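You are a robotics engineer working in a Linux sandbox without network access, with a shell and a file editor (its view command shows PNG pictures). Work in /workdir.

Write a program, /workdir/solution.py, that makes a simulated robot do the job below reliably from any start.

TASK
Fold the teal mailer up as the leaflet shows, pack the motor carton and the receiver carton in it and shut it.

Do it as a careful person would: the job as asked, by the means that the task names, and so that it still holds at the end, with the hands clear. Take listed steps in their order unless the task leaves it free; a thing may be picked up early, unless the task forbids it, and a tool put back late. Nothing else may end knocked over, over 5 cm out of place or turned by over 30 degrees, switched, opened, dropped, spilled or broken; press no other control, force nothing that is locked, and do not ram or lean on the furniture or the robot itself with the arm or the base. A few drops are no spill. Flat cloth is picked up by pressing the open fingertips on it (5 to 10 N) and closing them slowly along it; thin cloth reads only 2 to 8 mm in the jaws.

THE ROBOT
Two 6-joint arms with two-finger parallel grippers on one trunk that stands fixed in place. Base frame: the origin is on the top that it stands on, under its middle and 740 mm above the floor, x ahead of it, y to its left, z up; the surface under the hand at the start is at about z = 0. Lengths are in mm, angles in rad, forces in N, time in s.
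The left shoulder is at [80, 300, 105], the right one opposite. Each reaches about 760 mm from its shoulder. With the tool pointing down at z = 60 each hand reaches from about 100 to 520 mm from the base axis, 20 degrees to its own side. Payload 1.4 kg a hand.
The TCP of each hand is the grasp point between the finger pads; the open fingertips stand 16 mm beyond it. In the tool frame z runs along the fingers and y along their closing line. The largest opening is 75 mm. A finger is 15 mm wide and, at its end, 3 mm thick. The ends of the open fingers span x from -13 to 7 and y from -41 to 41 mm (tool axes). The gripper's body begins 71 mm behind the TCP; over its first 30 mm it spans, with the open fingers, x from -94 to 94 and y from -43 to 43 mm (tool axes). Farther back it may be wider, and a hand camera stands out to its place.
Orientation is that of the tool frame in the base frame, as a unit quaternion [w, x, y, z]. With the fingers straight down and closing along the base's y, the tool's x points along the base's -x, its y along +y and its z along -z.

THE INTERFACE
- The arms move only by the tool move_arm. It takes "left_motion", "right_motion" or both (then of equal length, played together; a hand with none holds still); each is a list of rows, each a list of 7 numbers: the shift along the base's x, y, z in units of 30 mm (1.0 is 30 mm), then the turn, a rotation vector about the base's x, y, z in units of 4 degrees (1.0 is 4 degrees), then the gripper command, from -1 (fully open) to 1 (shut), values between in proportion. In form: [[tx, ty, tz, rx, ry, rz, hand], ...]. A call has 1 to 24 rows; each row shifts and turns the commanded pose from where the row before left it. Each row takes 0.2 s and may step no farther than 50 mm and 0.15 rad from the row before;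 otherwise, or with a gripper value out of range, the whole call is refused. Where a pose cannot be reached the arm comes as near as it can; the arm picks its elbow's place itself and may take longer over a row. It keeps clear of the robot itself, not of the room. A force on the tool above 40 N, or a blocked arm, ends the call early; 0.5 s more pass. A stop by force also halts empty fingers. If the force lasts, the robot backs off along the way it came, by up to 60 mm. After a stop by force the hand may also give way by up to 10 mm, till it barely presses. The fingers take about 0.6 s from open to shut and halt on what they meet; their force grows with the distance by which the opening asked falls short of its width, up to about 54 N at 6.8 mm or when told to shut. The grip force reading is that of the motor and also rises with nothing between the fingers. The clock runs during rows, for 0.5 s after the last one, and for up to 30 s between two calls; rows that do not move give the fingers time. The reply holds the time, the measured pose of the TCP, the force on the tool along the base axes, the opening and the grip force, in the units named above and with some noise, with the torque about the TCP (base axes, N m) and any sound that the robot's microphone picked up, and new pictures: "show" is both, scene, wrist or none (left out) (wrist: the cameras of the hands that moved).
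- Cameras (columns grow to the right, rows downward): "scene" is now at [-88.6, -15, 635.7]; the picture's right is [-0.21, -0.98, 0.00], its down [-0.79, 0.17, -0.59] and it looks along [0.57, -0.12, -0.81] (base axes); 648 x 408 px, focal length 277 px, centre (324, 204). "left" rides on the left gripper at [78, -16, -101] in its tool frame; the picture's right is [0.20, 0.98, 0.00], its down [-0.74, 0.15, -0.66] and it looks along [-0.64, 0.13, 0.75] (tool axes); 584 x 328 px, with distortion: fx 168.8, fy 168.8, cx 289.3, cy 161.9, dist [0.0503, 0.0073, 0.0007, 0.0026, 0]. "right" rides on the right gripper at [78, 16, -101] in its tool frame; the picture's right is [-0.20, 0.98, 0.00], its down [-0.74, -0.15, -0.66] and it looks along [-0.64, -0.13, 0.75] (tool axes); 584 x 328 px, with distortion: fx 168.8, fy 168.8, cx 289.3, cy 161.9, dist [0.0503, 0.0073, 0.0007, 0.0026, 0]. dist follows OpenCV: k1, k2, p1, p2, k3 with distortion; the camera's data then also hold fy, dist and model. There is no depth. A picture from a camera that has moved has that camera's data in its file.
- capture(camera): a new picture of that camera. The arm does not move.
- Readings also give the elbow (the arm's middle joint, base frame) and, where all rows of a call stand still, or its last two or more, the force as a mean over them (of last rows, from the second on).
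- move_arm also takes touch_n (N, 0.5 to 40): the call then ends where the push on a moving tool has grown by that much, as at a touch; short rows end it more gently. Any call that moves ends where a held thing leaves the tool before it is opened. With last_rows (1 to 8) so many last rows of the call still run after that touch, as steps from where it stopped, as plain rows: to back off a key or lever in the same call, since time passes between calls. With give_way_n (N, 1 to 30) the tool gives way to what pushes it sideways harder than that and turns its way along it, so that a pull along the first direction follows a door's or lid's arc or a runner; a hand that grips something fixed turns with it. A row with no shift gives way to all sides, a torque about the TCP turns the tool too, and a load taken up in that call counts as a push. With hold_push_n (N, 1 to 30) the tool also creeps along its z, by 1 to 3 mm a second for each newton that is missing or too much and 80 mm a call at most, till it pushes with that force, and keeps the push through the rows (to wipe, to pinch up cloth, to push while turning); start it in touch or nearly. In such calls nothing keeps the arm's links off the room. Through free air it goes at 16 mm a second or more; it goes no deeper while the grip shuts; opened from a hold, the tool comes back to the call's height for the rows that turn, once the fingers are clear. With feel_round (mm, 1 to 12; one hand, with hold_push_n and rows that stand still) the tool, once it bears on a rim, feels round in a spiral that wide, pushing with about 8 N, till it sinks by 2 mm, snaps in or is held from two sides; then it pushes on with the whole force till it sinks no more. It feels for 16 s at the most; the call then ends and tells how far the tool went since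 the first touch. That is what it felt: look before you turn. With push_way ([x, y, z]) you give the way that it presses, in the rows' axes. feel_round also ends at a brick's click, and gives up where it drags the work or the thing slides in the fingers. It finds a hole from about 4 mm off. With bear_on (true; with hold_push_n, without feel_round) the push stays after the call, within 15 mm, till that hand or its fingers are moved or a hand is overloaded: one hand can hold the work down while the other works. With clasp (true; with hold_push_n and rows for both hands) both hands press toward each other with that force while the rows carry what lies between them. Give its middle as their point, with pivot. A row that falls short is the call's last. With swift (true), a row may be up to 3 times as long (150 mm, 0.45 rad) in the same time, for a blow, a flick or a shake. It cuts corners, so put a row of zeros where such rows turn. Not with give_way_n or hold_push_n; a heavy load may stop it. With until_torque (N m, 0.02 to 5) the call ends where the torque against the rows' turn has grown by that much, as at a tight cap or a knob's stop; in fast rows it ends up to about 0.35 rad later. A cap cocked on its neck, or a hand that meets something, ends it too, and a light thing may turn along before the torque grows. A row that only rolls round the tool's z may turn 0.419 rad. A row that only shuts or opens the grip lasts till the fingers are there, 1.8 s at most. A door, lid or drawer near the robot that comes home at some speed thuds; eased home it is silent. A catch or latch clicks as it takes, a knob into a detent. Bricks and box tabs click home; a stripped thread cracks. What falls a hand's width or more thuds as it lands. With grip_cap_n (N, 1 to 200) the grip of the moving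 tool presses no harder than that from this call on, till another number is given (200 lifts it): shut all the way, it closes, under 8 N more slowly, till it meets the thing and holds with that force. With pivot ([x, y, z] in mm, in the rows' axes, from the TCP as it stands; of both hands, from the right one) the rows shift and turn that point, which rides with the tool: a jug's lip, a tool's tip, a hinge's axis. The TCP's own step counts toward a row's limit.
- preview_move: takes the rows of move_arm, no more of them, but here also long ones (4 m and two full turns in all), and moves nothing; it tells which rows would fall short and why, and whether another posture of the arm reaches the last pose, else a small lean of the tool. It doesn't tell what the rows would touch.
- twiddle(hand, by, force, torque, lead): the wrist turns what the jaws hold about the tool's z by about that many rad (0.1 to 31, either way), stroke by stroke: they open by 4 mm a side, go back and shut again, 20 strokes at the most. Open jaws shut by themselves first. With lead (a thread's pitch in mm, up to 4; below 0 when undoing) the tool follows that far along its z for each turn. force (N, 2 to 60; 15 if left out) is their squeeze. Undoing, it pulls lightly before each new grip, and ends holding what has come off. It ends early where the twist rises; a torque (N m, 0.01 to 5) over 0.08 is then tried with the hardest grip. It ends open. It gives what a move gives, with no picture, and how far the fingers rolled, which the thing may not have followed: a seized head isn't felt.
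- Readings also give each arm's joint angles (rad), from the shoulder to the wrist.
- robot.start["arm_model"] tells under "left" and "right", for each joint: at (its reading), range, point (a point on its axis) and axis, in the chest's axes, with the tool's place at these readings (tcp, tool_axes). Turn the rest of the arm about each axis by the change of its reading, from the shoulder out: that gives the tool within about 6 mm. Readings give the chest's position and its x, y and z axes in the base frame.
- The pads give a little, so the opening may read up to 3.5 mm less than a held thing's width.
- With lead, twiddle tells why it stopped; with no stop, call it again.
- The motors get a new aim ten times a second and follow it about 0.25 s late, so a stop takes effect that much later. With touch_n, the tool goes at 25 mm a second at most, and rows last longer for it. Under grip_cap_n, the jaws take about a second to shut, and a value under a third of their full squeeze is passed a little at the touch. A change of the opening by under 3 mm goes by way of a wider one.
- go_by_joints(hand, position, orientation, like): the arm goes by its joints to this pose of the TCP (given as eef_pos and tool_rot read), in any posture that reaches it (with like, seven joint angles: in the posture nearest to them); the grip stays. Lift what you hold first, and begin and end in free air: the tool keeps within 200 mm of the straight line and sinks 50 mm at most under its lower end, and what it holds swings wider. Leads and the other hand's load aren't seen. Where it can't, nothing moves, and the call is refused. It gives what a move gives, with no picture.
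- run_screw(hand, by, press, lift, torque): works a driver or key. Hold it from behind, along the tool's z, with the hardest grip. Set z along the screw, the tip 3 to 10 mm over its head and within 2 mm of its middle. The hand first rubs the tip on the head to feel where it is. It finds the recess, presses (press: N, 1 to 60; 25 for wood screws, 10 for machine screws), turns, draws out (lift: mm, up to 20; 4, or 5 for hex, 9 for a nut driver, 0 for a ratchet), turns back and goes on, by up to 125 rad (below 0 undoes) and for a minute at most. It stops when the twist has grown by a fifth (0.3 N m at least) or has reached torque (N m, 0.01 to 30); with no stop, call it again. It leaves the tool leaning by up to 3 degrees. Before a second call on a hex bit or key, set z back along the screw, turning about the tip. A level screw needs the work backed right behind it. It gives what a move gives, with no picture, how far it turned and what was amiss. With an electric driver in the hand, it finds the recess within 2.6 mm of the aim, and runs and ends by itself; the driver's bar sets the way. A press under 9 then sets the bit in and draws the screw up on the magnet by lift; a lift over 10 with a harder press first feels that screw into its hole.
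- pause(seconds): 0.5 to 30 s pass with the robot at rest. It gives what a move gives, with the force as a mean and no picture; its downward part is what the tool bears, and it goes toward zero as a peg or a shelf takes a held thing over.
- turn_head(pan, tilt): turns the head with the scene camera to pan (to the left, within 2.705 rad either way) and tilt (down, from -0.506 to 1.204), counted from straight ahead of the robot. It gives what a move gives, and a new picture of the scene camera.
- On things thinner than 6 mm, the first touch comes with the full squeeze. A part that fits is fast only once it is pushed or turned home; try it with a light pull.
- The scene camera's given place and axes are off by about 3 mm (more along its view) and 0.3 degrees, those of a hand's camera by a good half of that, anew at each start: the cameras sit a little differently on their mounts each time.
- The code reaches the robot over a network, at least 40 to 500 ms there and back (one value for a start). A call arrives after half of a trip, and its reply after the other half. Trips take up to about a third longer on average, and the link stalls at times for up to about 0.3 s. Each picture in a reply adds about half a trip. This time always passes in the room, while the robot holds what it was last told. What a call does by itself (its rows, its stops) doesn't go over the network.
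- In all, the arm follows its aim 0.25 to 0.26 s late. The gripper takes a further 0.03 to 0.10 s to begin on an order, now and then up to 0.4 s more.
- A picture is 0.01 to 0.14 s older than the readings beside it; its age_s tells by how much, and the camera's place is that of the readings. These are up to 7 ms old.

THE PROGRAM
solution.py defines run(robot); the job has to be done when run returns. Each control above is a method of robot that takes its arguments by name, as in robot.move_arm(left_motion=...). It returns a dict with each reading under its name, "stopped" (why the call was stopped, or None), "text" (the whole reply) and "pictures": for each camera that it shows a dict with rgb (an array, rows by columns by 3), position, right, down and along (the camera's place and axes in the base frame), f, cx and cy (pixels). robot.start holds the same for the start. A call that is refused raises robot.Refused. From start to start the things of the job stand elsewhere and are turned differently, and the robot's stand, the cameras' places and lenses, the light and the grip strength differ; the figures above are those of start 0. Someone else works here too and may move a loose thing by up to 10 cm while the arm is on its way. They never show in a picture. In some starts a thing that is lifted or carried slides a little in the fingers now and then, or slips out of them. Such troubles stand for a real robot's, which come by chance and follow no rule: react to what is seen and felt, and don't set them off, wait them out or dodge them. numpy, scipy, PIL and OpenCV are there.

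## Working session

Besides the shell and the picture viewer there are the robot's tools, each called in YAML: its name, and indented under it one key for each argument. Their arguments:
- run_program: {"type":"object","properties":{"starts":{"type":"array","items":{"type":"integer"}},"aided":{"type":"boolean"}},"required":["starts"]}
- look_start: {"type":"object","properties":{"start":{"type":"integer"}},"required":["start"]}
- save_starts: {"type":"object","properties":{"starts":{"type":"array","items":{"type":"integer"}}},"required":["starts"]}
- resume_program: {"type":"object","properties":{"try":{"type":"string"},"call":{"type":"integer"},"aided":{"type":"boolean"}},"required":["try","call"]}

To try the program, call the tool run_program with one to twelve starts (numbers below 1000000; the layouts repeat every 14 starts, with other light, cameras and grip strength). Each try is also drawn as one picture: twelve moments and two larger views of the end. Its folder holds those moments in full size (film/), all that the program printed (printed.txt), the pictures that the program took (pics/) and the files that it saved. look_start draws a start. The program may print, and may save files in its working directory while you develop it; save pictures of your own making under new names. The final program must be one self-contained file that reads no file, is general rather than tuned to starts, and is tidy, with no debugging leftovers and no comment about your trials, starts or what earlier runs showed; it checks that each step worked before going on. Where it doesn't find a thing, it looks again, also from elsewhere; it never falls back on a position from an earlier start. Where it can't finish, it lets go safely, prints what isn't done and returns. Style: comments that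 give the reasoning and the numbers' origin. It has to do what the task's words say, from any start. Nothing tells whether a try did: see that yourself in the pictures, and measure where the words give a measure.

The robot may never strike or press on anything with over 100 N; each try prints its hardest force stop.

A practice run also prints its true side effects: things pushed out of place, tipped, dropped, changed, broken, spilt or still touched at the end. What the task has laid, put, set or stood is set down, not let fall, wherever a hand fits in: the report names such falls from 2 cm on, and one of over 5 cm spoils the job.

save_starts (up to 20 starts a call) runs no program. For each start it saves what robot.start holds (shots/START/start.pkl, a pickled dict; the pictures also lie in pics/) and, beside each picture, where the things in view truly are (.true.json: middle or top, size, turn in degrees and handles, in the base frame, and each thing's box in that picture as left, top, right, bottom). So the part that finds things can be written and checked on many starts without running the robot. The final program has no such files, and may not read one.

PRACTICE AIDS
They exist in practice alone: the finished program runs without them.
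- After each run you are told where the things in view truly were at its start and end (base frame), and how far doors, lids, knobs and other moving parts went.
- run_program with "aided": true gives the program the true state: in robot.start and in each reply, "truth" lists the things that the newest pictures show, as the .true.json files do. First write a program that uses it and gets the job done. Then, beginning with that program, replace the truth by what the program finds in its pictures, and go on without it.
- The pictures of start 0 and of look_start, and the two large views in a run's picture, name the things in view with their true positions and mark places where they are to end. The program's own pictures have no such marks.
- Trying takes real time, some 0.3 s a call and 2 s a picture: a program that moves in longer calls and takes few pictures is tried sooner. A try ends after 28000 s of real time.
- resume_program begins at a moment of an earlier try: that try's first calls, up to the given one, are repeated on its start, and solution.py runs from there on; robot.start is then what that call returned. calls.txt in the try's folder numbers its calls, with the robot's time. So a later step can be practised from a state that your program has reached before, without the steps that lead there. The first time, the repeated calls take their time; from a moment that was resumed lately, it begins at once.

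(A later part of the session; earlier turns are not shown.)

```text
truly, at the start (base frame, mm): teal mailer middle [282.0, -81.0, 2.0], turned 55.0 degrees; motor carton middle [251.0, -448.0, 10.0], turned -119.0 degrees; teal mailer inside top [279.0, -79.0, 3.0], turned 55.0 degrees; receiver carton middle [308.0, 159.0, 9.0], turned 37.0 degrees; scrap tray middle [152.0, -620.0, 11.0], turned 90.0 degrees; new propeller middle [292.0, -635.0, 17.0], turned 90.0 degrees; teal mailer right inner wall middle [385.0, 67.0, 2.0], turned to -0.0 degrees (shut 90.0, open 0.0); teal mailer right wall top middle [366.0, 40.0, 2.0], turned to -0.0 degrees (shut 90.0, open 0.0); teal mailer right back ear middle [276.0, 46.0, 2.0], turned to 0.0 degrees (shut 90.0, open 0.0); teal mailer right lid wing middle [207.0, 86.0, 2.0], turned to 0.0 degrees (shut 90.0, open 0.0); teal mailer right outer wall middle [347.0, 12.0, 2.0], turned to -0.0 degrees (shut 90.0, open 0.0); teal mailer left inner wall middle [179.0, -230.0, 2.0], turned to -0.0 degrees (shut 90.0, open 0.0); wire guard middle [187.0, -850.0, 93.0], turned 90.0 degrees; cracked propeller middle [187.0, -850.0, 67.0], turned 90.0 degrees; teal mailer left wall top middle [197.0, -203.0, 2.0], turned to -0.0 degrees (shut 90.0, open 0.0); teal mailer left front ear middle [288.0, -209.0, 2.0], turned to -0.0 degrees (shut 90.0, open 0.0)
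truly, at the end (base frame, mm): teal mailer middle [277.0, -22.0, 2.0], turned -99.0 degrees; motor carton middle [269.0, -70.0, 13.0], turned 176.0 degrees; receiver carton middle [280.0, 5.0, 12.0], turned -5.0 degrees; teal mailer right wall top middle [264.0, -101.0, 63.0], turned to 82.0 degrees (shut 90.0, open 0.0); teal mailer right lid wing middle [264.0, -91.0, 79.0], turned to 92.7 degrees (shut 90.0, open 0.0); teal mailer right outer wall middle [264.0, -104.0, 32.0], turned to 89.6 degrees (shut 90.0, open 0.0); teal mailer left front ear middle [260.0, 62.0, 32.0], turned to 89.4 degrees (shut 90.0, open 0.0); teal mailer left wall top middle [289.0, 58.0, 63.0], turned to 84.2 degrees (shut 90.0, open 0.0); teal mailer right front ear middle [234.0, -96.0, 32.0], turned to 89.4 degrees (shut 90.0, open 0.0); teal mailer left lid wing middle [286.0, 48.0, 79.0], turned to 94.2 degrees (shut 90.0, open 0.0); teal mailer right inner wall middle [265.0, -97.0, 34.0], turned to 97.2 degrees (shut 90.0, open 0.0); teal mailer left outer wall middle [290.0, 61.0, 32.0], turned to 89.6 degrees (shut 90.0, open 0.0); teal mailer left inner wall middle [289.0, 54.0, 34.0], turned to 95.1 degrees (shut 90.0, open 0.0); teal mailer tuck flap middle [232.0, -14.0, 117.0], turned to 67.8 degrees (shut 90.0, open 0.0); teal mailer lid middle [290.0, -24.0, 95.0], turned to 45.0 degrees (shut 90.0, open 0.0); teal mailer front wall middle [226.0, -14.0, 32.0], turned to 85.4 degrees (shut 90.0, open 0.0)
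truly, parts that move: teal mailer right inner wall turns from 90 (shut) to 0 (open) degrees: -0 at the start, -0 to 109.4 on the way, 97.2 at the end; teal mailer right wall top turns from 90 (shut) to 0 (open) degrees: -0 at the start, -0 to 99.5 on the way, 82 at the end; teal mailer right back ear turns from 90 (shut) to 0 (open) degrees: 0 at the start, -42.8 to 168.7 on the way, 89.4 at the end; teal mailer right lid wing turns from 90 (shut) to 0 (open) degrees: 0 at the start, 0 to 171.3 on the way, 92.7 at the end; teal mailer right outer wall turns from 90 (shut) to 0 (open) degrees: -0 at the start, -0 to 90.5 on the way, 89.6 at the end; teal mailer left inner wall turns from 90 (shut) to 0 (open) degrees: -0 at the start, -0 to 109 on the way, 95.1 at the end; teal mailer left wall top turns from 90 (shut) to 0 (open) degrees: -0 at the start, -0 to 98.7 on the way, 84.2 at the end; teal mailer left front ear turns from 90 (shut) to 0 (open) degrees: -0 at the start, -23.5 to 165.3 on the way, 89.4 at the end
Stopped at shutting the lid. Not done: shut the mailer.

start 2007: the program ran to its end; ended at 681 s after 354 calls; force stops 0; side effects: none; picture: runs/080_start2007/film.png
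truly, at the start (base frame, mm): teal mailer middle [183.0, -43.0, 2.0], turned 79.0 degrees; motor carton middle [268.0, -310.0, 10.0], turned -176.0 degrees; teal mailer inside top [179.0, -42.0, 3.0], turned 79.0 degrees; receiver carton middle [253.0, 306.0, 9.0], turned 109.0 degrees; teal mailer left front ear middle [241.0, -157.0, 2.0], turned to -0.0 degrees (shut 90.0, open 0.0); teal mailer right inner wall middle [217.0, 135.0, 2.0], turned to -0.0 degrees (shut 90.0, open 0.0); teal mailer left inner wall middle [149.0, -221.0, 2.0], turned to -0.0 degrees (shut 90.0, open 0.0); teal mailer right wall top middle [211.0, 102.0, 2.0], turned to -0.0 degrees (shut 90.0, open 0.0); teal mailer left wall top middle [155.0, -188.0, 2.0], turned to -0.0 degrees (shut 90.0, open 0.0); teal mailer front wall middle [261.0, -58.0, 2.0], turned to 0.0 degrees (shut 90.0, open 0.0); teal mailer left outer wall middle [162.0, -155.0, 2.0], turned to -0.0 degrees (shut 90.0, open 0.0); teal mailer right front ear middle [279.0, 42.0, 2.0], turned to -0.0 degrees (shut 90.0, open 0.0); teal mailer right outer wall middle [205.0, 69.0, 2.0], turned to -0.0 degrees (shut 90.0, open 0.0); new propeller middle [242.0, -585.0, 17.0], turned 90.0 degrees; propeller block middle [242.0, -585.0, 9.0], turned 90.0 degrees; teal mailer right back ear middle [126.0, 71.0, 2.0], turned to 0.0 degrees (shut 90.0, open 0.0)
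truly, at the end (base frame, mm): teal mailer left wall top middle [258.0, 67.0, 63.0], turned to 82.4 degrees (shut 90.0, open 0.0); teal mailer right wall top middle [231.0, -92.0, 63.0], turned to 85.9 degrees (shut 90.0, open 0.0); teal mailer left outer wall middle [258.0, 70.0, 32.0], turned to 89.6 degrees (shut 90.0, open 0.0); teal mailer right outer wall middle [231.0, -95.0, 32.0], turned to 89.5 degrees (shut 90.0, open 0.0); teal mailer left inner wall middle [257.0, 63.0, 34.0], turned to 96.9 degrees (shut 90.0, open 0.0); teal mailer right inner wall middle [232.0, -88.0, 33.0], turned to 93.4 degrees (shut 90.0, open 0.0); teal mailer front wall middle [196.0, -4.0, 32.0], turned to 89.3 degrees (shut 90.0, open 0.0); teal mailer lid middle [245.0, -13.0, 60.0], turned to 92.0 degrees (shut 90.0, open 0.0); teal mailer tuck flap middle [199.0, -5.0, 31.0], turned to 87.5 degrees (shut 90.0, open 0.0); new propeller middle [242.0, -585.0, 17.0], turned 90.0 degrees; propeller block middle [242.0, -585.0, 9.0], turned 90.0 degrees; scrap tray middle [102.0, -570.0, 11.0], turned 90.0 degrees; mailer leaflet middle [-183.0, -57.0, 133.0], turned 96.0 degrees
truly, parts that move: teal mailer left front ear turns from 90 (shut) to 0 (open) degrees: -0 at the start, -20.4 to 162.2 on the way, 89.4 at the end; teal mailer right inner wall turns from 90 (shut) to 0 (open) degrees: -0 at the start, -0 to 109.4 on the way, 93.4 at the end; teal mailer left inner wall turns from 90 (shut) to 0 (open) degrees: -0 at the start, -0 to 109 on the way, 96.9 at the end; teal mailer right wall top turns from 90 (shut) to 0 (open) degrees: -0 at the start, -0 to 99.1 on the way, 85.9 at the end; teal mailer left wall top turns from 90 (shut) to 0 (open) degrees: -0 at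 the start, -0 to 99 on the way, 82.4 at the end; teal mailer front wall turns from 90 (shut) to 0 (open) degrees: 0 at the start, 0 to 144.3 on the way, 89.3 at the end; teal mailer left outer wall turns from 90 (shut) to 0 (open) degrees: -0 at the start, -0.1 to 90.4 on the way, 89.6 at the end; teal mailer right front ear turns from 90 (shut) to 0 (open) degrees: -0 at the start, -20.4 to 161.8 on the way, 89.4 at the end
The mailer is folded, packed and shut.

start 2008: the program ran to its end; ended at 666 s after 354 calls; force stops 0; side effects: none; picture: runs/080_start2008/film.png
truly, at the start (base frame, mm): teal mailer middle [261.0, -83.0, 2.0], turned 99.0 degrees; motor carton middle [277.0, -357.0, 10.0], turned -53.0 degrees; teal mailer inside top [257.0, -84.0, 3.0], turned 99.0 degrees; receiver carton middle [250.0, 218.0, 9.0], turned -4.0 degrees; teal mailer left inner wall middle [288.0, -262.0, 2.0], turned to -0.0 degrees (shut 90.0, open 0.0); teal mailer left front ear middle [353.0, -171.0, 2.0], turned to -0.0 degrees (shut 90.0, open 0.0); teal mailer left wall top middle [283.0, -229.0, 2.0], turned to -0.0 degrees (shut 90.0, open 0.0); teal mailer left outer wall middle [278.0, -196.0, 2.0], turned to -0.0 degrees (shut 90.0, open 0.0); teal mailer left back ear middle [199.0, -195.0, 2.0], turned to 0.0 degrees (shut 90.0, open 0.0); teal mailer front wall middle [339.0, -71.0, 2.0], turned to 0.0 degrees (shut 90.0, open 0.0); teal mailer right inner wall middle [233.0, 96.0, 2.0], turned to -0.0 degrees (shut 90.0, open 0.0); teal mailer right front ear middle [322.0, 29.0, 2.0], turned to -0.0 degrees (shut 90.0, open 0.0); teal mailer right wall top middle [238.0, 63.0, 2.0], turned to -0.0 degrees (shut 90.0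, open 0.0); teal mailer left lid wing middle [120.0, -200.0, 2.0], turned to 0.0 degrees (shut 90.0, open 0.0); teal mailer back wall middle [182.0, -95.0, 2.0], turned to -0.0 degrees (shut 90.0, open 0.0); teal mailer right outer wall middle [243.0, 30.0, 2.0], turned to -0.0 degrees (shut 90.0, open 0.0)
truly, at the end (base frame, mm): teal mailer left wall top middle [258.0, 66.0, 63.0], turned to 84.5 degrees (shut 90.0, open 0.0); teal mailer right wall top middle [232.0, -92.0, 63.0], turned to 87.0 degrees (shut 90.0, open 0.0); teal mailer left outer wall middle [258.0, 69.0, 32.0], turned to 89.6 degrees (shut 90.0, open 0.0); teal mailer left inner wall middle [257.0, 62.0, 34.0], turned to 94.8 degrees (shut 90.0, open 0.0); teal mailer right outer wall middle [231.0, -96.0, 32.0], turned to 89.5 degrees (shut 90.0, open 0.0); teal mailer right inner wall middle [233.0, -89.0, 33.0], turned to 92.3 degrees (shut 90.0, open 0.0); teal mailer front wall middle [196.0, -5.0, 32.0], turned to 89.2 degrees (shut 90.0, open 0.0); teal mailer lid middle [245.0, -13.0, 60.0], turned to 91.8 degrees (shut 90.0, open 0.0); teal mailer tuck flap middle [199.0, -6.0, 31.0], turned to 87.8 degrees (shut 90.0, open 0.0); scrap tray middle [152.0, -620.0, 11.0], turned 90.0 degrees; new propeller middle [292.0, -635.0, 17.0], turned 90.0 degrees; propeller block middle [292.0, -635.0, 9.0], turned 90.0 degrees; mailer leaflet middle [-171.0, -65.0, 133.0], turned 86.0 degrees
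truly, parts that move: teal mailer left inner wall turns from 90 (shut) to 0 (open) degrees: -0 at the start, -0 to 109.5 on the way, 94.8 at the end; teal mailer left front ear turns from 90 (shut) to 0 (open) degrees: -0 at the start, -21.4 to 162.1 on the way, 89.4 at the end; teal mailer left wall top turns from 90 (shut) to 0 (open) degrees: -0 at the start, -0 to 98.5 on the way, 84.5 at the end; teal mailer left outer wall turns from 90 (shut) to 0 (open) degrees: -0 at the start, -0.1 to 90.4 on the way, 89.6 at the end; teal mailer left back ear turns from 90 (shut) to 0 (open) degrees: 0 at the start, -36.1 to 171.8 on the way, 89.4 at the end; teal mailer front wall turns from 90 (shut) to 0 (open) degrees: 0 at the start, 0 to 144.6 on the way, 89.2 at the end; teal mailer right inner wall turns from 90 (shut) to 0 (open) degrees: -0 at the start, -0 to 109.4 on the way, 92.3 at the end; teal mailer right front ear turns from 90 (shut) to 0 (open) degrees: -0 at the start, -21.4 to 162.4 on the way, 89.4 at the end
The mailer is folded, packed and shut.

start 2009: the program ran to its end; ended at 795 s after 354 calls; force stops 0; side effects: none; picture: runs/080_start2009/film.png
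truly, at the start (base frame, mm): teal mailer middle [168.0, -59.0, 2.0], turned 61.0 degrees; motor carton middle [264.0, -241.0, 10.0], turned -136.0 degrees; teal mailer inside top [164.0, -58.0, 3.0], turned 61.0 degrees; receiver carton middle [101.0, 179.0, 9.0], turned 1.0 degrees; teal mailer right inner wall middle [255.0, 99.0, 2.0], turned to -0.0 degrees (shut 90.0, open 0.0); teal mailer left front ear middle [187.0, -186.0, 2.0], turned to -0.0 degrees (shut 90.0, open 0.0); teal mailer front wall middle [237.0, -98.0, 2.0], turned to 0.0 degrees (shut 90.0, open 0.0); teal mailer right wall top middle [239.0, 70.0, 2.0], turned to -0.0 degrees (shut 90.0, open 0.0); teal mailer right outer wall middle [223.0, 40.0, 2.0], turned to -0.0 degrees (shut 90.0, open 0.0); teal mailer right front ear middle [285.0, -8.0, 2.0], turned to -0.0 degrees (shut 90.0, open 0.0); teal mailer left outer wall middle [113.0, -159.0, 2.0], turned to -0.0 degrees (shut 90.0, open 0.0); teal mailer left wall top middle [96.0, -189.0, 2.0], turned to -0.0 degrees (shut 90.0, open 0.0); new propeller middle [242.0, -585.0, 17.0], turned 90.0 degrees; teal mailer left inner wall middle [80.0, -218.0, 2.0], turned to -0.0 degrees (shut 90.0, open 0.0); propeller block middle [242.0, -585.0, 9.0], turned 90.0 degrees; teal mailer right back ear middle [148.0, 67.0, 2.0], turned to 0.0 degrees (shut 90.0, open 0.0)
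truly, at the end (base frame, mm): teal mailer left wall top middle [261.0, 60.0, 63.0], turned to 82.7 degrees (shut 90.0, open 0.0); teal mailer right wall top middle [233.0, -97.0, 63.0], turned to 83.1 degrees (shut 90.0, open 0.0); teal mailer left outer wall middle [262.0, 64.0, 32.0], turned to 89.6 degrees (shut 90.0, open 0.0); teal mailer right outer wall middle [232.0, -101.0, 32.0], turned to 89.6 degrees (shut 90.0, open 0.0); teal mailer left inner wall middle [261.0, 57.0, 34.0], turned to 96.6 degrees (shut 90.0, open 0.0); teal mailer right inner wall middle [233.0, -94.0, 34.0], turned to 96.2 degrees (shut 90.0, open 0.0); teal mailer front wall middle [198.0, -10.0, 32.0], turned to 89.2 degrees (shut 90.0, open 0.0); teal mailer lid middle [247.0, -19.0, 60.0], turned to 91.8 degrees (shut 90.0, open 0.0); new propeller middle [242.0, -585.0, 17.0], turned 90.0 degrees; propeller block middle [242.0, -585.0, 9.0], turned 90.0 degrees; scrap tray middle [102.0, -570.0, 11.0], turned 90.0 degrees; mailer leaflet middle [-180.0, 29.0, 133.0], turned 88.0 degrees
truly, parts that move: teal mailer right inner wall turns from 90 (shut) to 0 (open) degrees: -0 at the start, -0 to 109.3 on the way, 96.2 at the end; teal mailer left front ear turns from 90 (shut) to 0 (open) degrees: -0 at the start, -21.3 to 163.4 on the way, 89.4 at the end; teal mailer front wall turns from 90 (shut) to 0 (open) degrees: 0 at the start, 0 to 144.5 on the way, 89.2 at the end; teal mailer right wall top turns from 90 (shut) to 0 (open) degrees: -0 at the start, -0 to 98.8 on the way, 83.1 at the end; teal mailer right outer wall turns from 90 (shut) to 0 (open) degrees: -0 at the start, -0 to 90.4 on the way, 89.6 at the end; teal mailer right front ear turns from 90 (shut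) to 0 (open) degrees: -0 at the start, -21.3 to 161.6 on the way, 89.4 at the end; teal mailer left outer wall turns from 90 (shut) to 0 (open) degrees: -0 at the start, -0.1 to 90.4 on the way, 89.6 at the end; teal mailer left wall top turns from 90 (shut) to 0 (open) degrees: -0 at the start, -0 to 99.6 on the way, 82.7 at the end
The mailer is folded, packed and shut.

start 2010: the program ran to its end; ended at 814 s after 369 calls; force stops 0; side effects: none; picture: runs/080_start2010/film.png
truly, at the start (base frame, mm): teal mailer middle [206.0, -107.0, 2.0], turned 95.0 degrees; motor carton middle [228.0, -418.0, 10.0], turned 145.0 degrees; teal mailer inside top [202.0, -108.0, 3.0], turned 95.0 degrees; receiver carton middle [1.0, 131.0, 9.0], turned 98.0 degrees; new propeller middle [192.0, -635.0, 17.0], turned 90.0 degrees; propeller block middle [192.0, -635.0, 9.0], turned 90.0 degrees; scrap tray middle [52.0, -620.0, 11.0], turned 90.0 degrees; wire guard middle [87.0, -850.0, 93.0], turned 90.0 degrees; cracked propeller middle [87.0, -850.0, 67.0], turned 90.0 degrees; teal mailer right inner wall middle [190.0, 73.0, 2.0], turned to -0.0 degrees (shut 90.0, open 0.0); teal mailer right front ear middle [275.0, 0.0, 2.0], turned to -0.0 degrees (shut 90.0, open 0.0); teal mailer right wall top middle [193.0, 40.0, 2.0], turned to -0.0 degrees (shut 90.0, open 0.0); teal mailer left inner wall middle [222.0, -287.0, 2.0], turned to -0.0 degrees (shut 90.0, open 0.0); teal mailer right outer wall middle [196.0, 6.0, 2.0], turned to -0.0 degrees (shut 90.0, open 0.0); teal mailer left wall top middle [219.0, -255.0, 2.0], turned to -0.0 degrees (shut 90.0, open 0.0); teal mailer left outer wall middle [216.0, -221.0, 2.0], turned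 to -0.0 degrees (shut 90.0, open 0.0)
truly, at the end (base frame, mm): teal mailer left wall top middle [259.0, 61.0, 63.0], turned to 83.2 degrees (shut 90.0, open 0.0); teal mailer right wall top middle [235.0, -98.0, 63.0], turned to 83.3 degrees (shut 90.0, open 0.0); teal mailer left outer wall middle [260.0, 64.0, 32.0], turned to 89.6 degrees (shut 90.0, open 0.0); teal mailer right outer wall middle [234.0, -101.0, 32.0], turned to 89.6 degrees (shut 90.0, open 0.0); teal mailer left inner wall middle [259.0, 57.0, 34.0], turned to 96.1 degrees (shut 90.0, open 0.0); teal mailer right inner wall middle [236.0, -94.0, 34.0], turned to 95.9 degrees (shut 90.0, open 0.0); teal mailer lid middle [248.0, -18.0, 60.0], turned to 92.2 degrees (shut 90.0, open 0.0); teal mailer front wall middle [198.0, -11.0, 32.0], turned to 89.2 degrees (shut 90.0, open 0.0); teal mailer tuck flap middle [202.0, -11.0, 31.0], turned to 87.3 degrees (shut 90.0, open 0.0); new propeller middle [192.0, -635.0, 17.0], turned 90.0 degrees; propeller block middle [192.0, -635.0, 9.0], turned 90.0 degrees; scrap tray middle [52.0, -620.0, 11.0], turned 90.0 degrees
truly, parts that move: teal mailer right inner wall turns from 90 (shut) to 0 (open) degrees: -0 at the start, -0 to 109.2 on the way, 95.9 at the end; teal mailer right front ear turns from 90 (shut) to 0 (open) degrees: -0 at the start, -19 to 165.6 on the way, 89.4 at the end; teal mailer right wall top turns from 90 (shut) to 0 (open) degrees: -0 at the start, -0 to 99.1 on the way, 83.3 at the end; teal mailer left inner wall turns from 90 (shut) to 0 (open) degrees: -0 at the start, -0 to 109.6 on the way, 96.1 at the end; teal mailer right outer wall turns from 90 (shut) to 0 (open) degrees: -0 at the start, -0.3 to 90.4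 on the way, 89.6 at the end; teal mailer left wall top turns from 90 (shut) to 0 (open) degrees: -0 at the start, -0 to 99.5 on the way, 83.2 at the end; teal mailer left outer wall turns from 90 (shut) to 0 (open) degrees: -0 at the start, -0.1 to 90.4 on the way, 89.6 at the end; teal mailer left back ear turns from 90 (shut) to 0 (open) degrees: 0 at the start, -40.5 to 171.7 on the way, 89.4 at the end
The mailer is folded, packed and shut.

start 2011: the program ran to its end; ended at 720 s after 366 calls; force stops 0; side effects: none; picture: runs/080_start2011/film.png
truly, at the start (base frame, mm): teal mailer middle [197.0, -100.0, 2.0], turned 127.0 degrees; motor carton middle [221.0, -440.0, 10.0], turned -150.0 degrees; teal mailer inside top [194.0, -103.0, 3.0], turned 127.0 degrees; receiver carton middle [170.0, 207.0, 9.0], turned -2.0 degrees; new propeller middle [242.0, -635.0, 17.0], turned 90.0 degrees; propeller block middle [242.0, -635.0, 9.0], turned 90.0 degrees; scrap tray middle [102.0, -620.0, 11.0], turned 90.0 degrees; wire guard middle [137.0, -850.0, 93.0], turned 90.0 degrees; cracked propeller middle [137.0, -850.0, 67.0], turned 90.0 degrees; teal mailer right front ear middle [199.0, 27.0, 2.0], turned to -0.0 degrees (shut 90.0, open 0.0); teal mailer left lid wing middle [127.0, -270.0, 2.0], turned to 0.0 degrees (shut 90.0, open 0.0); teal mailer front wall middle [260.0, -53.0, 2.0], turned to 0.0 degrees (shut 90.0, open 0.0); testbed leaflet middle [-137.0, -850.0, 133.0], turned 90.0 degrees; teal mailer left inner wall middle [305.0, -245.0, 2.0], turned to -0.0 degrees (shut 90.0, open 0.0); teal mailer left back ear middle [195.0, -228.0, 2.0], turned to 0.0 degrees (shut 90.0, open 0.0); teal mailer right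 inner wall middle [89.0, 45.0, 2.0], turned to -0.0 degrees (shut 90.0, open 0.0)
truly, at the end (base frame, mm): teal mailer left wall top middle [259.0, 63.0, 63.0], turned to 81.9 degrees (shut 90.0, open 0.0); teal mailer right wall top middle [234.0, -95.0, 62.0], turned to 91.5 degrees (shut 90.0, open 0.0); teal mailer left outer wall middle [259.0, 67.0, 32.0], turned to 89.6 degrees (shut 90.0, open 0.0); teal mailer right outer wall middle [234.0, -98.0, 32.0], turned to 89.5 degrees (shut 90.0, open 0.0); teal mailer left inner wall middle [258.0, 60.0, 34.0], turned to 97.4 degrees (shut 90.0, open 0.0); teal mailer right inner wall middle [235.0, -91.0, 33.0], turned to 87.9 degrees (shut 90.0, open 0.0); teal mailer lid middle [247.0, -16.0, 60.0], turned to 91.8 degrees (shut 90.0, open 0.0); teal mailer front wall middle [198.0, -8.0, 32.0], turned to 89.3 degrees (shut 90.0, open 0.0); teal mailer tuck flap middle [201.0, -9.0, 31.0], turned to 87.7 degrees (shut 90.0, open 0.0); new propeller middle [242.0, -635.0, 17.0], turned 90.0 degrees; propeller block middle [242.0, -635.0, 9.0], turned 90.0 degrees; scrap tray middle [102.0, -620.0, 11.0], turned 90.0 degrees; mailer leaflet middle [-223.0, -173.0, 133.0], turned 93.0 degrees
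truly, parts that move: teal mailer right front ear turns from 90 (shut) to 0 (open) degrees: -0 at the start, -23 to 164 on the way, 89.4 at the end; teal mailer left lid wing turns from 90 (shut) to 0 (open) degrees: 0 at the start, 0 to 169.9 on the way, 94.1 at the end; teal mailer front wall turns from 90 (shut) to 0 (open) degrees: 0 at the start, 0 to 145.2 on the way, 89.3 at the end; teal mailer left inner wall turns from 90 (shut) to 0 (open) degrees: -0 at the start, -0 to 108.9 on the way, 97.4 at the end; teal mailer left back ear turns from 90 (shut) to 0 (open) degrees: 0 at the start, -36.3 to 171.8 on the way, 89.4 at the end; teal mailer right inner wall turns from 90 (shut) to 0 (open) degrees: -0 at the start, -0 to 109.7 on the way, 87.9 at the end; teal mailer left wall top turns from 90 (shut) to 0 (open) degrees: -0 at the start, -0 to 98.4 on the way, 81.9 at the end; teal mailer left outer wall turns from 90 (shut) to 0 (open) degrees: -0 at the start, -0.1 to 90.4 on the way, 89.6 at the end
packing the receiver carton: the receiver carton has come down on something
The mailer is folded, packed and shut.
```

```bash
cd /workdir; ls; ls -d tries/080* 2>/dev/null || ls -d */080* ; wc -l src/*.py solution.py; cat src/[a-g]_*.py | cmp - solution.py && echo same
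```

```text
__pycache__
dev
pics
runs
shots
solution.py
src
src_070
src_072
src_079
start0
tmp
runs/080_start2000
runs/080_start2001
runs/080_start2002
runs/080_start2003
runs/080_start2004
runs/080_start2005
runs/080_start2006
runs/080_start2007
runs/080_start2008
runs/080_start2009
runs/080_start2010
runs/080_start2011
   366 src/a_core.py
   359 src/b_sight.py
   119 src/c_eyes.py
   153 src/d_job.py
   135 src/e_cartons.py
   539 src/f_fold.py
    14 src/g_run.py
  1685 solution.py
  3370 total
same
```

```bash
cd /workdir; cat src/e_cartons.py
```

```text
# --------------------------------------------------------------------------- the cartons

# Where each hand keeps a carton out of the way of the folding, with the bearing of its camera.
SHELF = {"left": ((250, 288), 230), "right": ((240, -385), 95)}
# In the tray a carton lies lengthwise from front to back, this far from the middle, which leaves a
# finger's room on either side. The hand leans back so that its wide side clears the upright lid.
BERTH = {"motor": -28, "receiver": 28}
PACKING_PITCH = 32


class Packer(Worker):
    def find(self, name):
        """Looks for a carton; if it is hidden, again with the arms elsewhere and with a hand's camera."""
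        for n in range(len(LOOKOUTS) + 1):
            if n:
                self.look_out(n - 1)
            for camera in ("scene", "left" if name == "receiver" else "right") if n else ("scene",):
                carton = self.eyes.find_carton(name, camera)
                if carton:
                    return carton
        raise Setback(f"the {name} carton is not in sight")

    def on_carton(self, place, cam, pitch, height, width):
        """The fingertips 6 mm above the middle of a carton's underside."""
        return Way([place[0], place[1], height + 6], attitude(cam, 0, pitch), width)

    def roomiest(self, h, place, cams, pitches, width):
        """Of these ways to come down on a place, the one with the most room: room, cam, pitch."""
        options = []
        for cam in cams:
            for pitch in pitches:
                above, low = (self.on_carton(place, cam, pitch, z, width) for z in (60, 0))
                room = self.room(h, self.hands.arc_to(h, above, 245) + [low])
                options.append((min(room, 50) - 0.05 * abs(pitch - 10), cam, pitch))
        return max(options)

    def slide_out(self, h, name, carton):
        """Where the open hand has no room, the shut fingertips press on the carton and slide it
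        toward the open bench."""
        H, start = self.hands, np.array([carton["x"], carton["y"]])
        way = unit([240, 170 * SIGN[h]] - start)
        _, cam, pitch = self.roomiest(h, start, range(0, 360, 20), (-40, -25, -10, 0), 0)
        top = CARTONS[name].size[2]
        at = lambda d, z, force=(0, 0, 0): Way([*(start + d * way), top + z], attitude(cam, 0, pitch), 0, force)
        H.go({h: self.route(h, at(0, 45))})
        H.go({h: [at(0, 8), at(0, 0, (0, 0, -5))]}, step=10, rest=1)
        H.go({h: [at(5, 0, (*(2 * way), -5)), at(120, 0, (*(2 * way), -5)), at(120, 0), at(120, 50)]}, step=10)

    def pick(self, h, name, carton, cam, pitch):
        """Grips a carton across its short side and lifts it just off the bench."""
        H, place = self.hands, (carton["x"], carton["y"])
        H.go({h: self.route(h, self.on_carton(place, cam, pitch, 50, OPEN))}, rest=1)
        seen = self.eyes.check_carton(name, carton, h)
        if not seen:
            raise Setback(f"the {name} carton has moved")
        place, cam = (seen["x"], seen["y"]), cam + wrap(seen["yaw"] - carton["yaw"])
        H.go({h: [self.on_carton(place, cam, pitch, z, OPEN) for z in (28, 0)]}, step=14, rest=1)
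        if H.tip(h)[2] > 13:
            raise Setback(f"a finger has come down on the {name} carton")
        H.go({h: Way(width=CARTONS[name].size[1] - 7)}, rest=3)      # 7 mm short gives the full squeeze
        H.go({h: Way(H.goal[h].tip + 14 * UP)}, step=10)
        self.check_grip(h, name)

    def check_grip(self, h, name):
        """The pads give by about a millimetre; a carton that is askew or gone reads very differently."""
        if abs(self.hands.width(h) - CARTONS[name].size[1] + 1) > 3.5:
            raise Setback(f"the {name} carton is not in the grip")

    def set_down(self, h, name, way):
        """Lowers the carton until it bears on what is under it, lets go and rises."""
        H = self.hands
        if not self.lower(h, way.tip):
            raise Setback(f"the {name} carton has come down on something")
        for gap in (2.5, 6):        # in two steps, or a finger would kick the other carton away
            H.go({h: Way(width=CARTONS[name].size[1] + gap, force=(0, 0, 0))}, rest=1)
        H.go({h: [Way(way.tip + 25 * UP), Way(way.tip + 65 * UP - 30 * way.R[:, 2])]}, step=20)

    def shelve(self, h, name, carton):
        """Moves a carton to where it is out of the way and easy to take."""
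        H, place = self.hands, (carton["x"], carton["y"])
        room, cam, pitch = self.roomiest(h, place, carton["yaw"] + np.array([0, 180]), (0, 10, 20), OPEN)
        if room < 20 or np.hypot(*place) < 230 and place[0] < 140:
            self.slide_out(h, name, carton)
        else:
            self.pick(h, name, carton, cam, pitch)
            H.go({h: self.route(h, self.on_carton(*SHELF[h], pitch, 14, H.goal[h].width))}, step=22)
            self.check_grip(h, name)
            self.set_down(h, name, self.on_carton(*SHELF[h], pitch, 0, None))
        H.go({h: self.route(h, self.parked(h))})

    def clear_bench(self):
        """The turning blank and the low hands need the bench from y = -300 to 230."""
        for name in CARTONS:
            carton = {}

            def aside():
                carton.update(self.find(name))
                return carton["y"] > 268 and carton["x"] > 180 or carton["y"] < -345

            self.until(f"moving the {name} carton aside", aside, lambda n: self.shelve(self.nearer(carton), name, carton), 5)
        self.hands.go({h: self.route(h, self.parked(h)) for h in HANDS})

    def nearer(self, carton):
        return "left" if carton["y"] > self.eyes["y"] else "right"

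    def pack(self, name):
        """Packs a carton that lies on its shelf. One that does not is first put there."""
        H, carton = self.hands, self.find(name)
        h = self.nearer(carton)
        (shelf, cam), side = SHELF[h], SIGN[h]
        askew = wrap(2 * (carton["yaw"] - cam)) / 2
        if abs(askew) > 20 or np.hypot(carton["x"] - shelf[0], carton["y"] - shelf[1]) > 45:
            return self.shelve(h, name, carton)
        self.pick(h, name, carton, cam + askew, PACKING_PITCH)

        def at(u, v, z, pitch=PACKING_PITCH):
            twist = side * np.interp(abs(v), [100, 135], [0, 18])       # keeps the wide side off the lid's wing
            return self.on_carton(self.frame("left").point((u, v, 0)), self.eyes["yaw"] + 180 + twist, pitch, z, H.goal[h].width)

        # The carton travels low and rises only beside the tray, whose walls are 64 mm high.
        H.go({h: H.line_to(h, at(-18, 138 * side, 14))}, step=22, rest=1)
        self.check_grip(h, name)
        self.look(hands=())
        H.go({h: [at(-14, 128 * side, 72), at(-10, 60 * side, 72), at(-4, BERTH[name], 72)]}, step=22, rest=1)
        self.check_grip(h, name)
        self.set_down(h, name, at(2, BERTH[name], CARD))
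        H.go({h: at(-45, 100 * side, 90, 15)})
        self.park()
        self.look()

    def pack_all(self):
        for name in CARTONS:
            self.until(f"packing the {name} carton", lambda: self.eyes.shows_inside(name, "scene"), lambda n: self.pack(name), 6)
```

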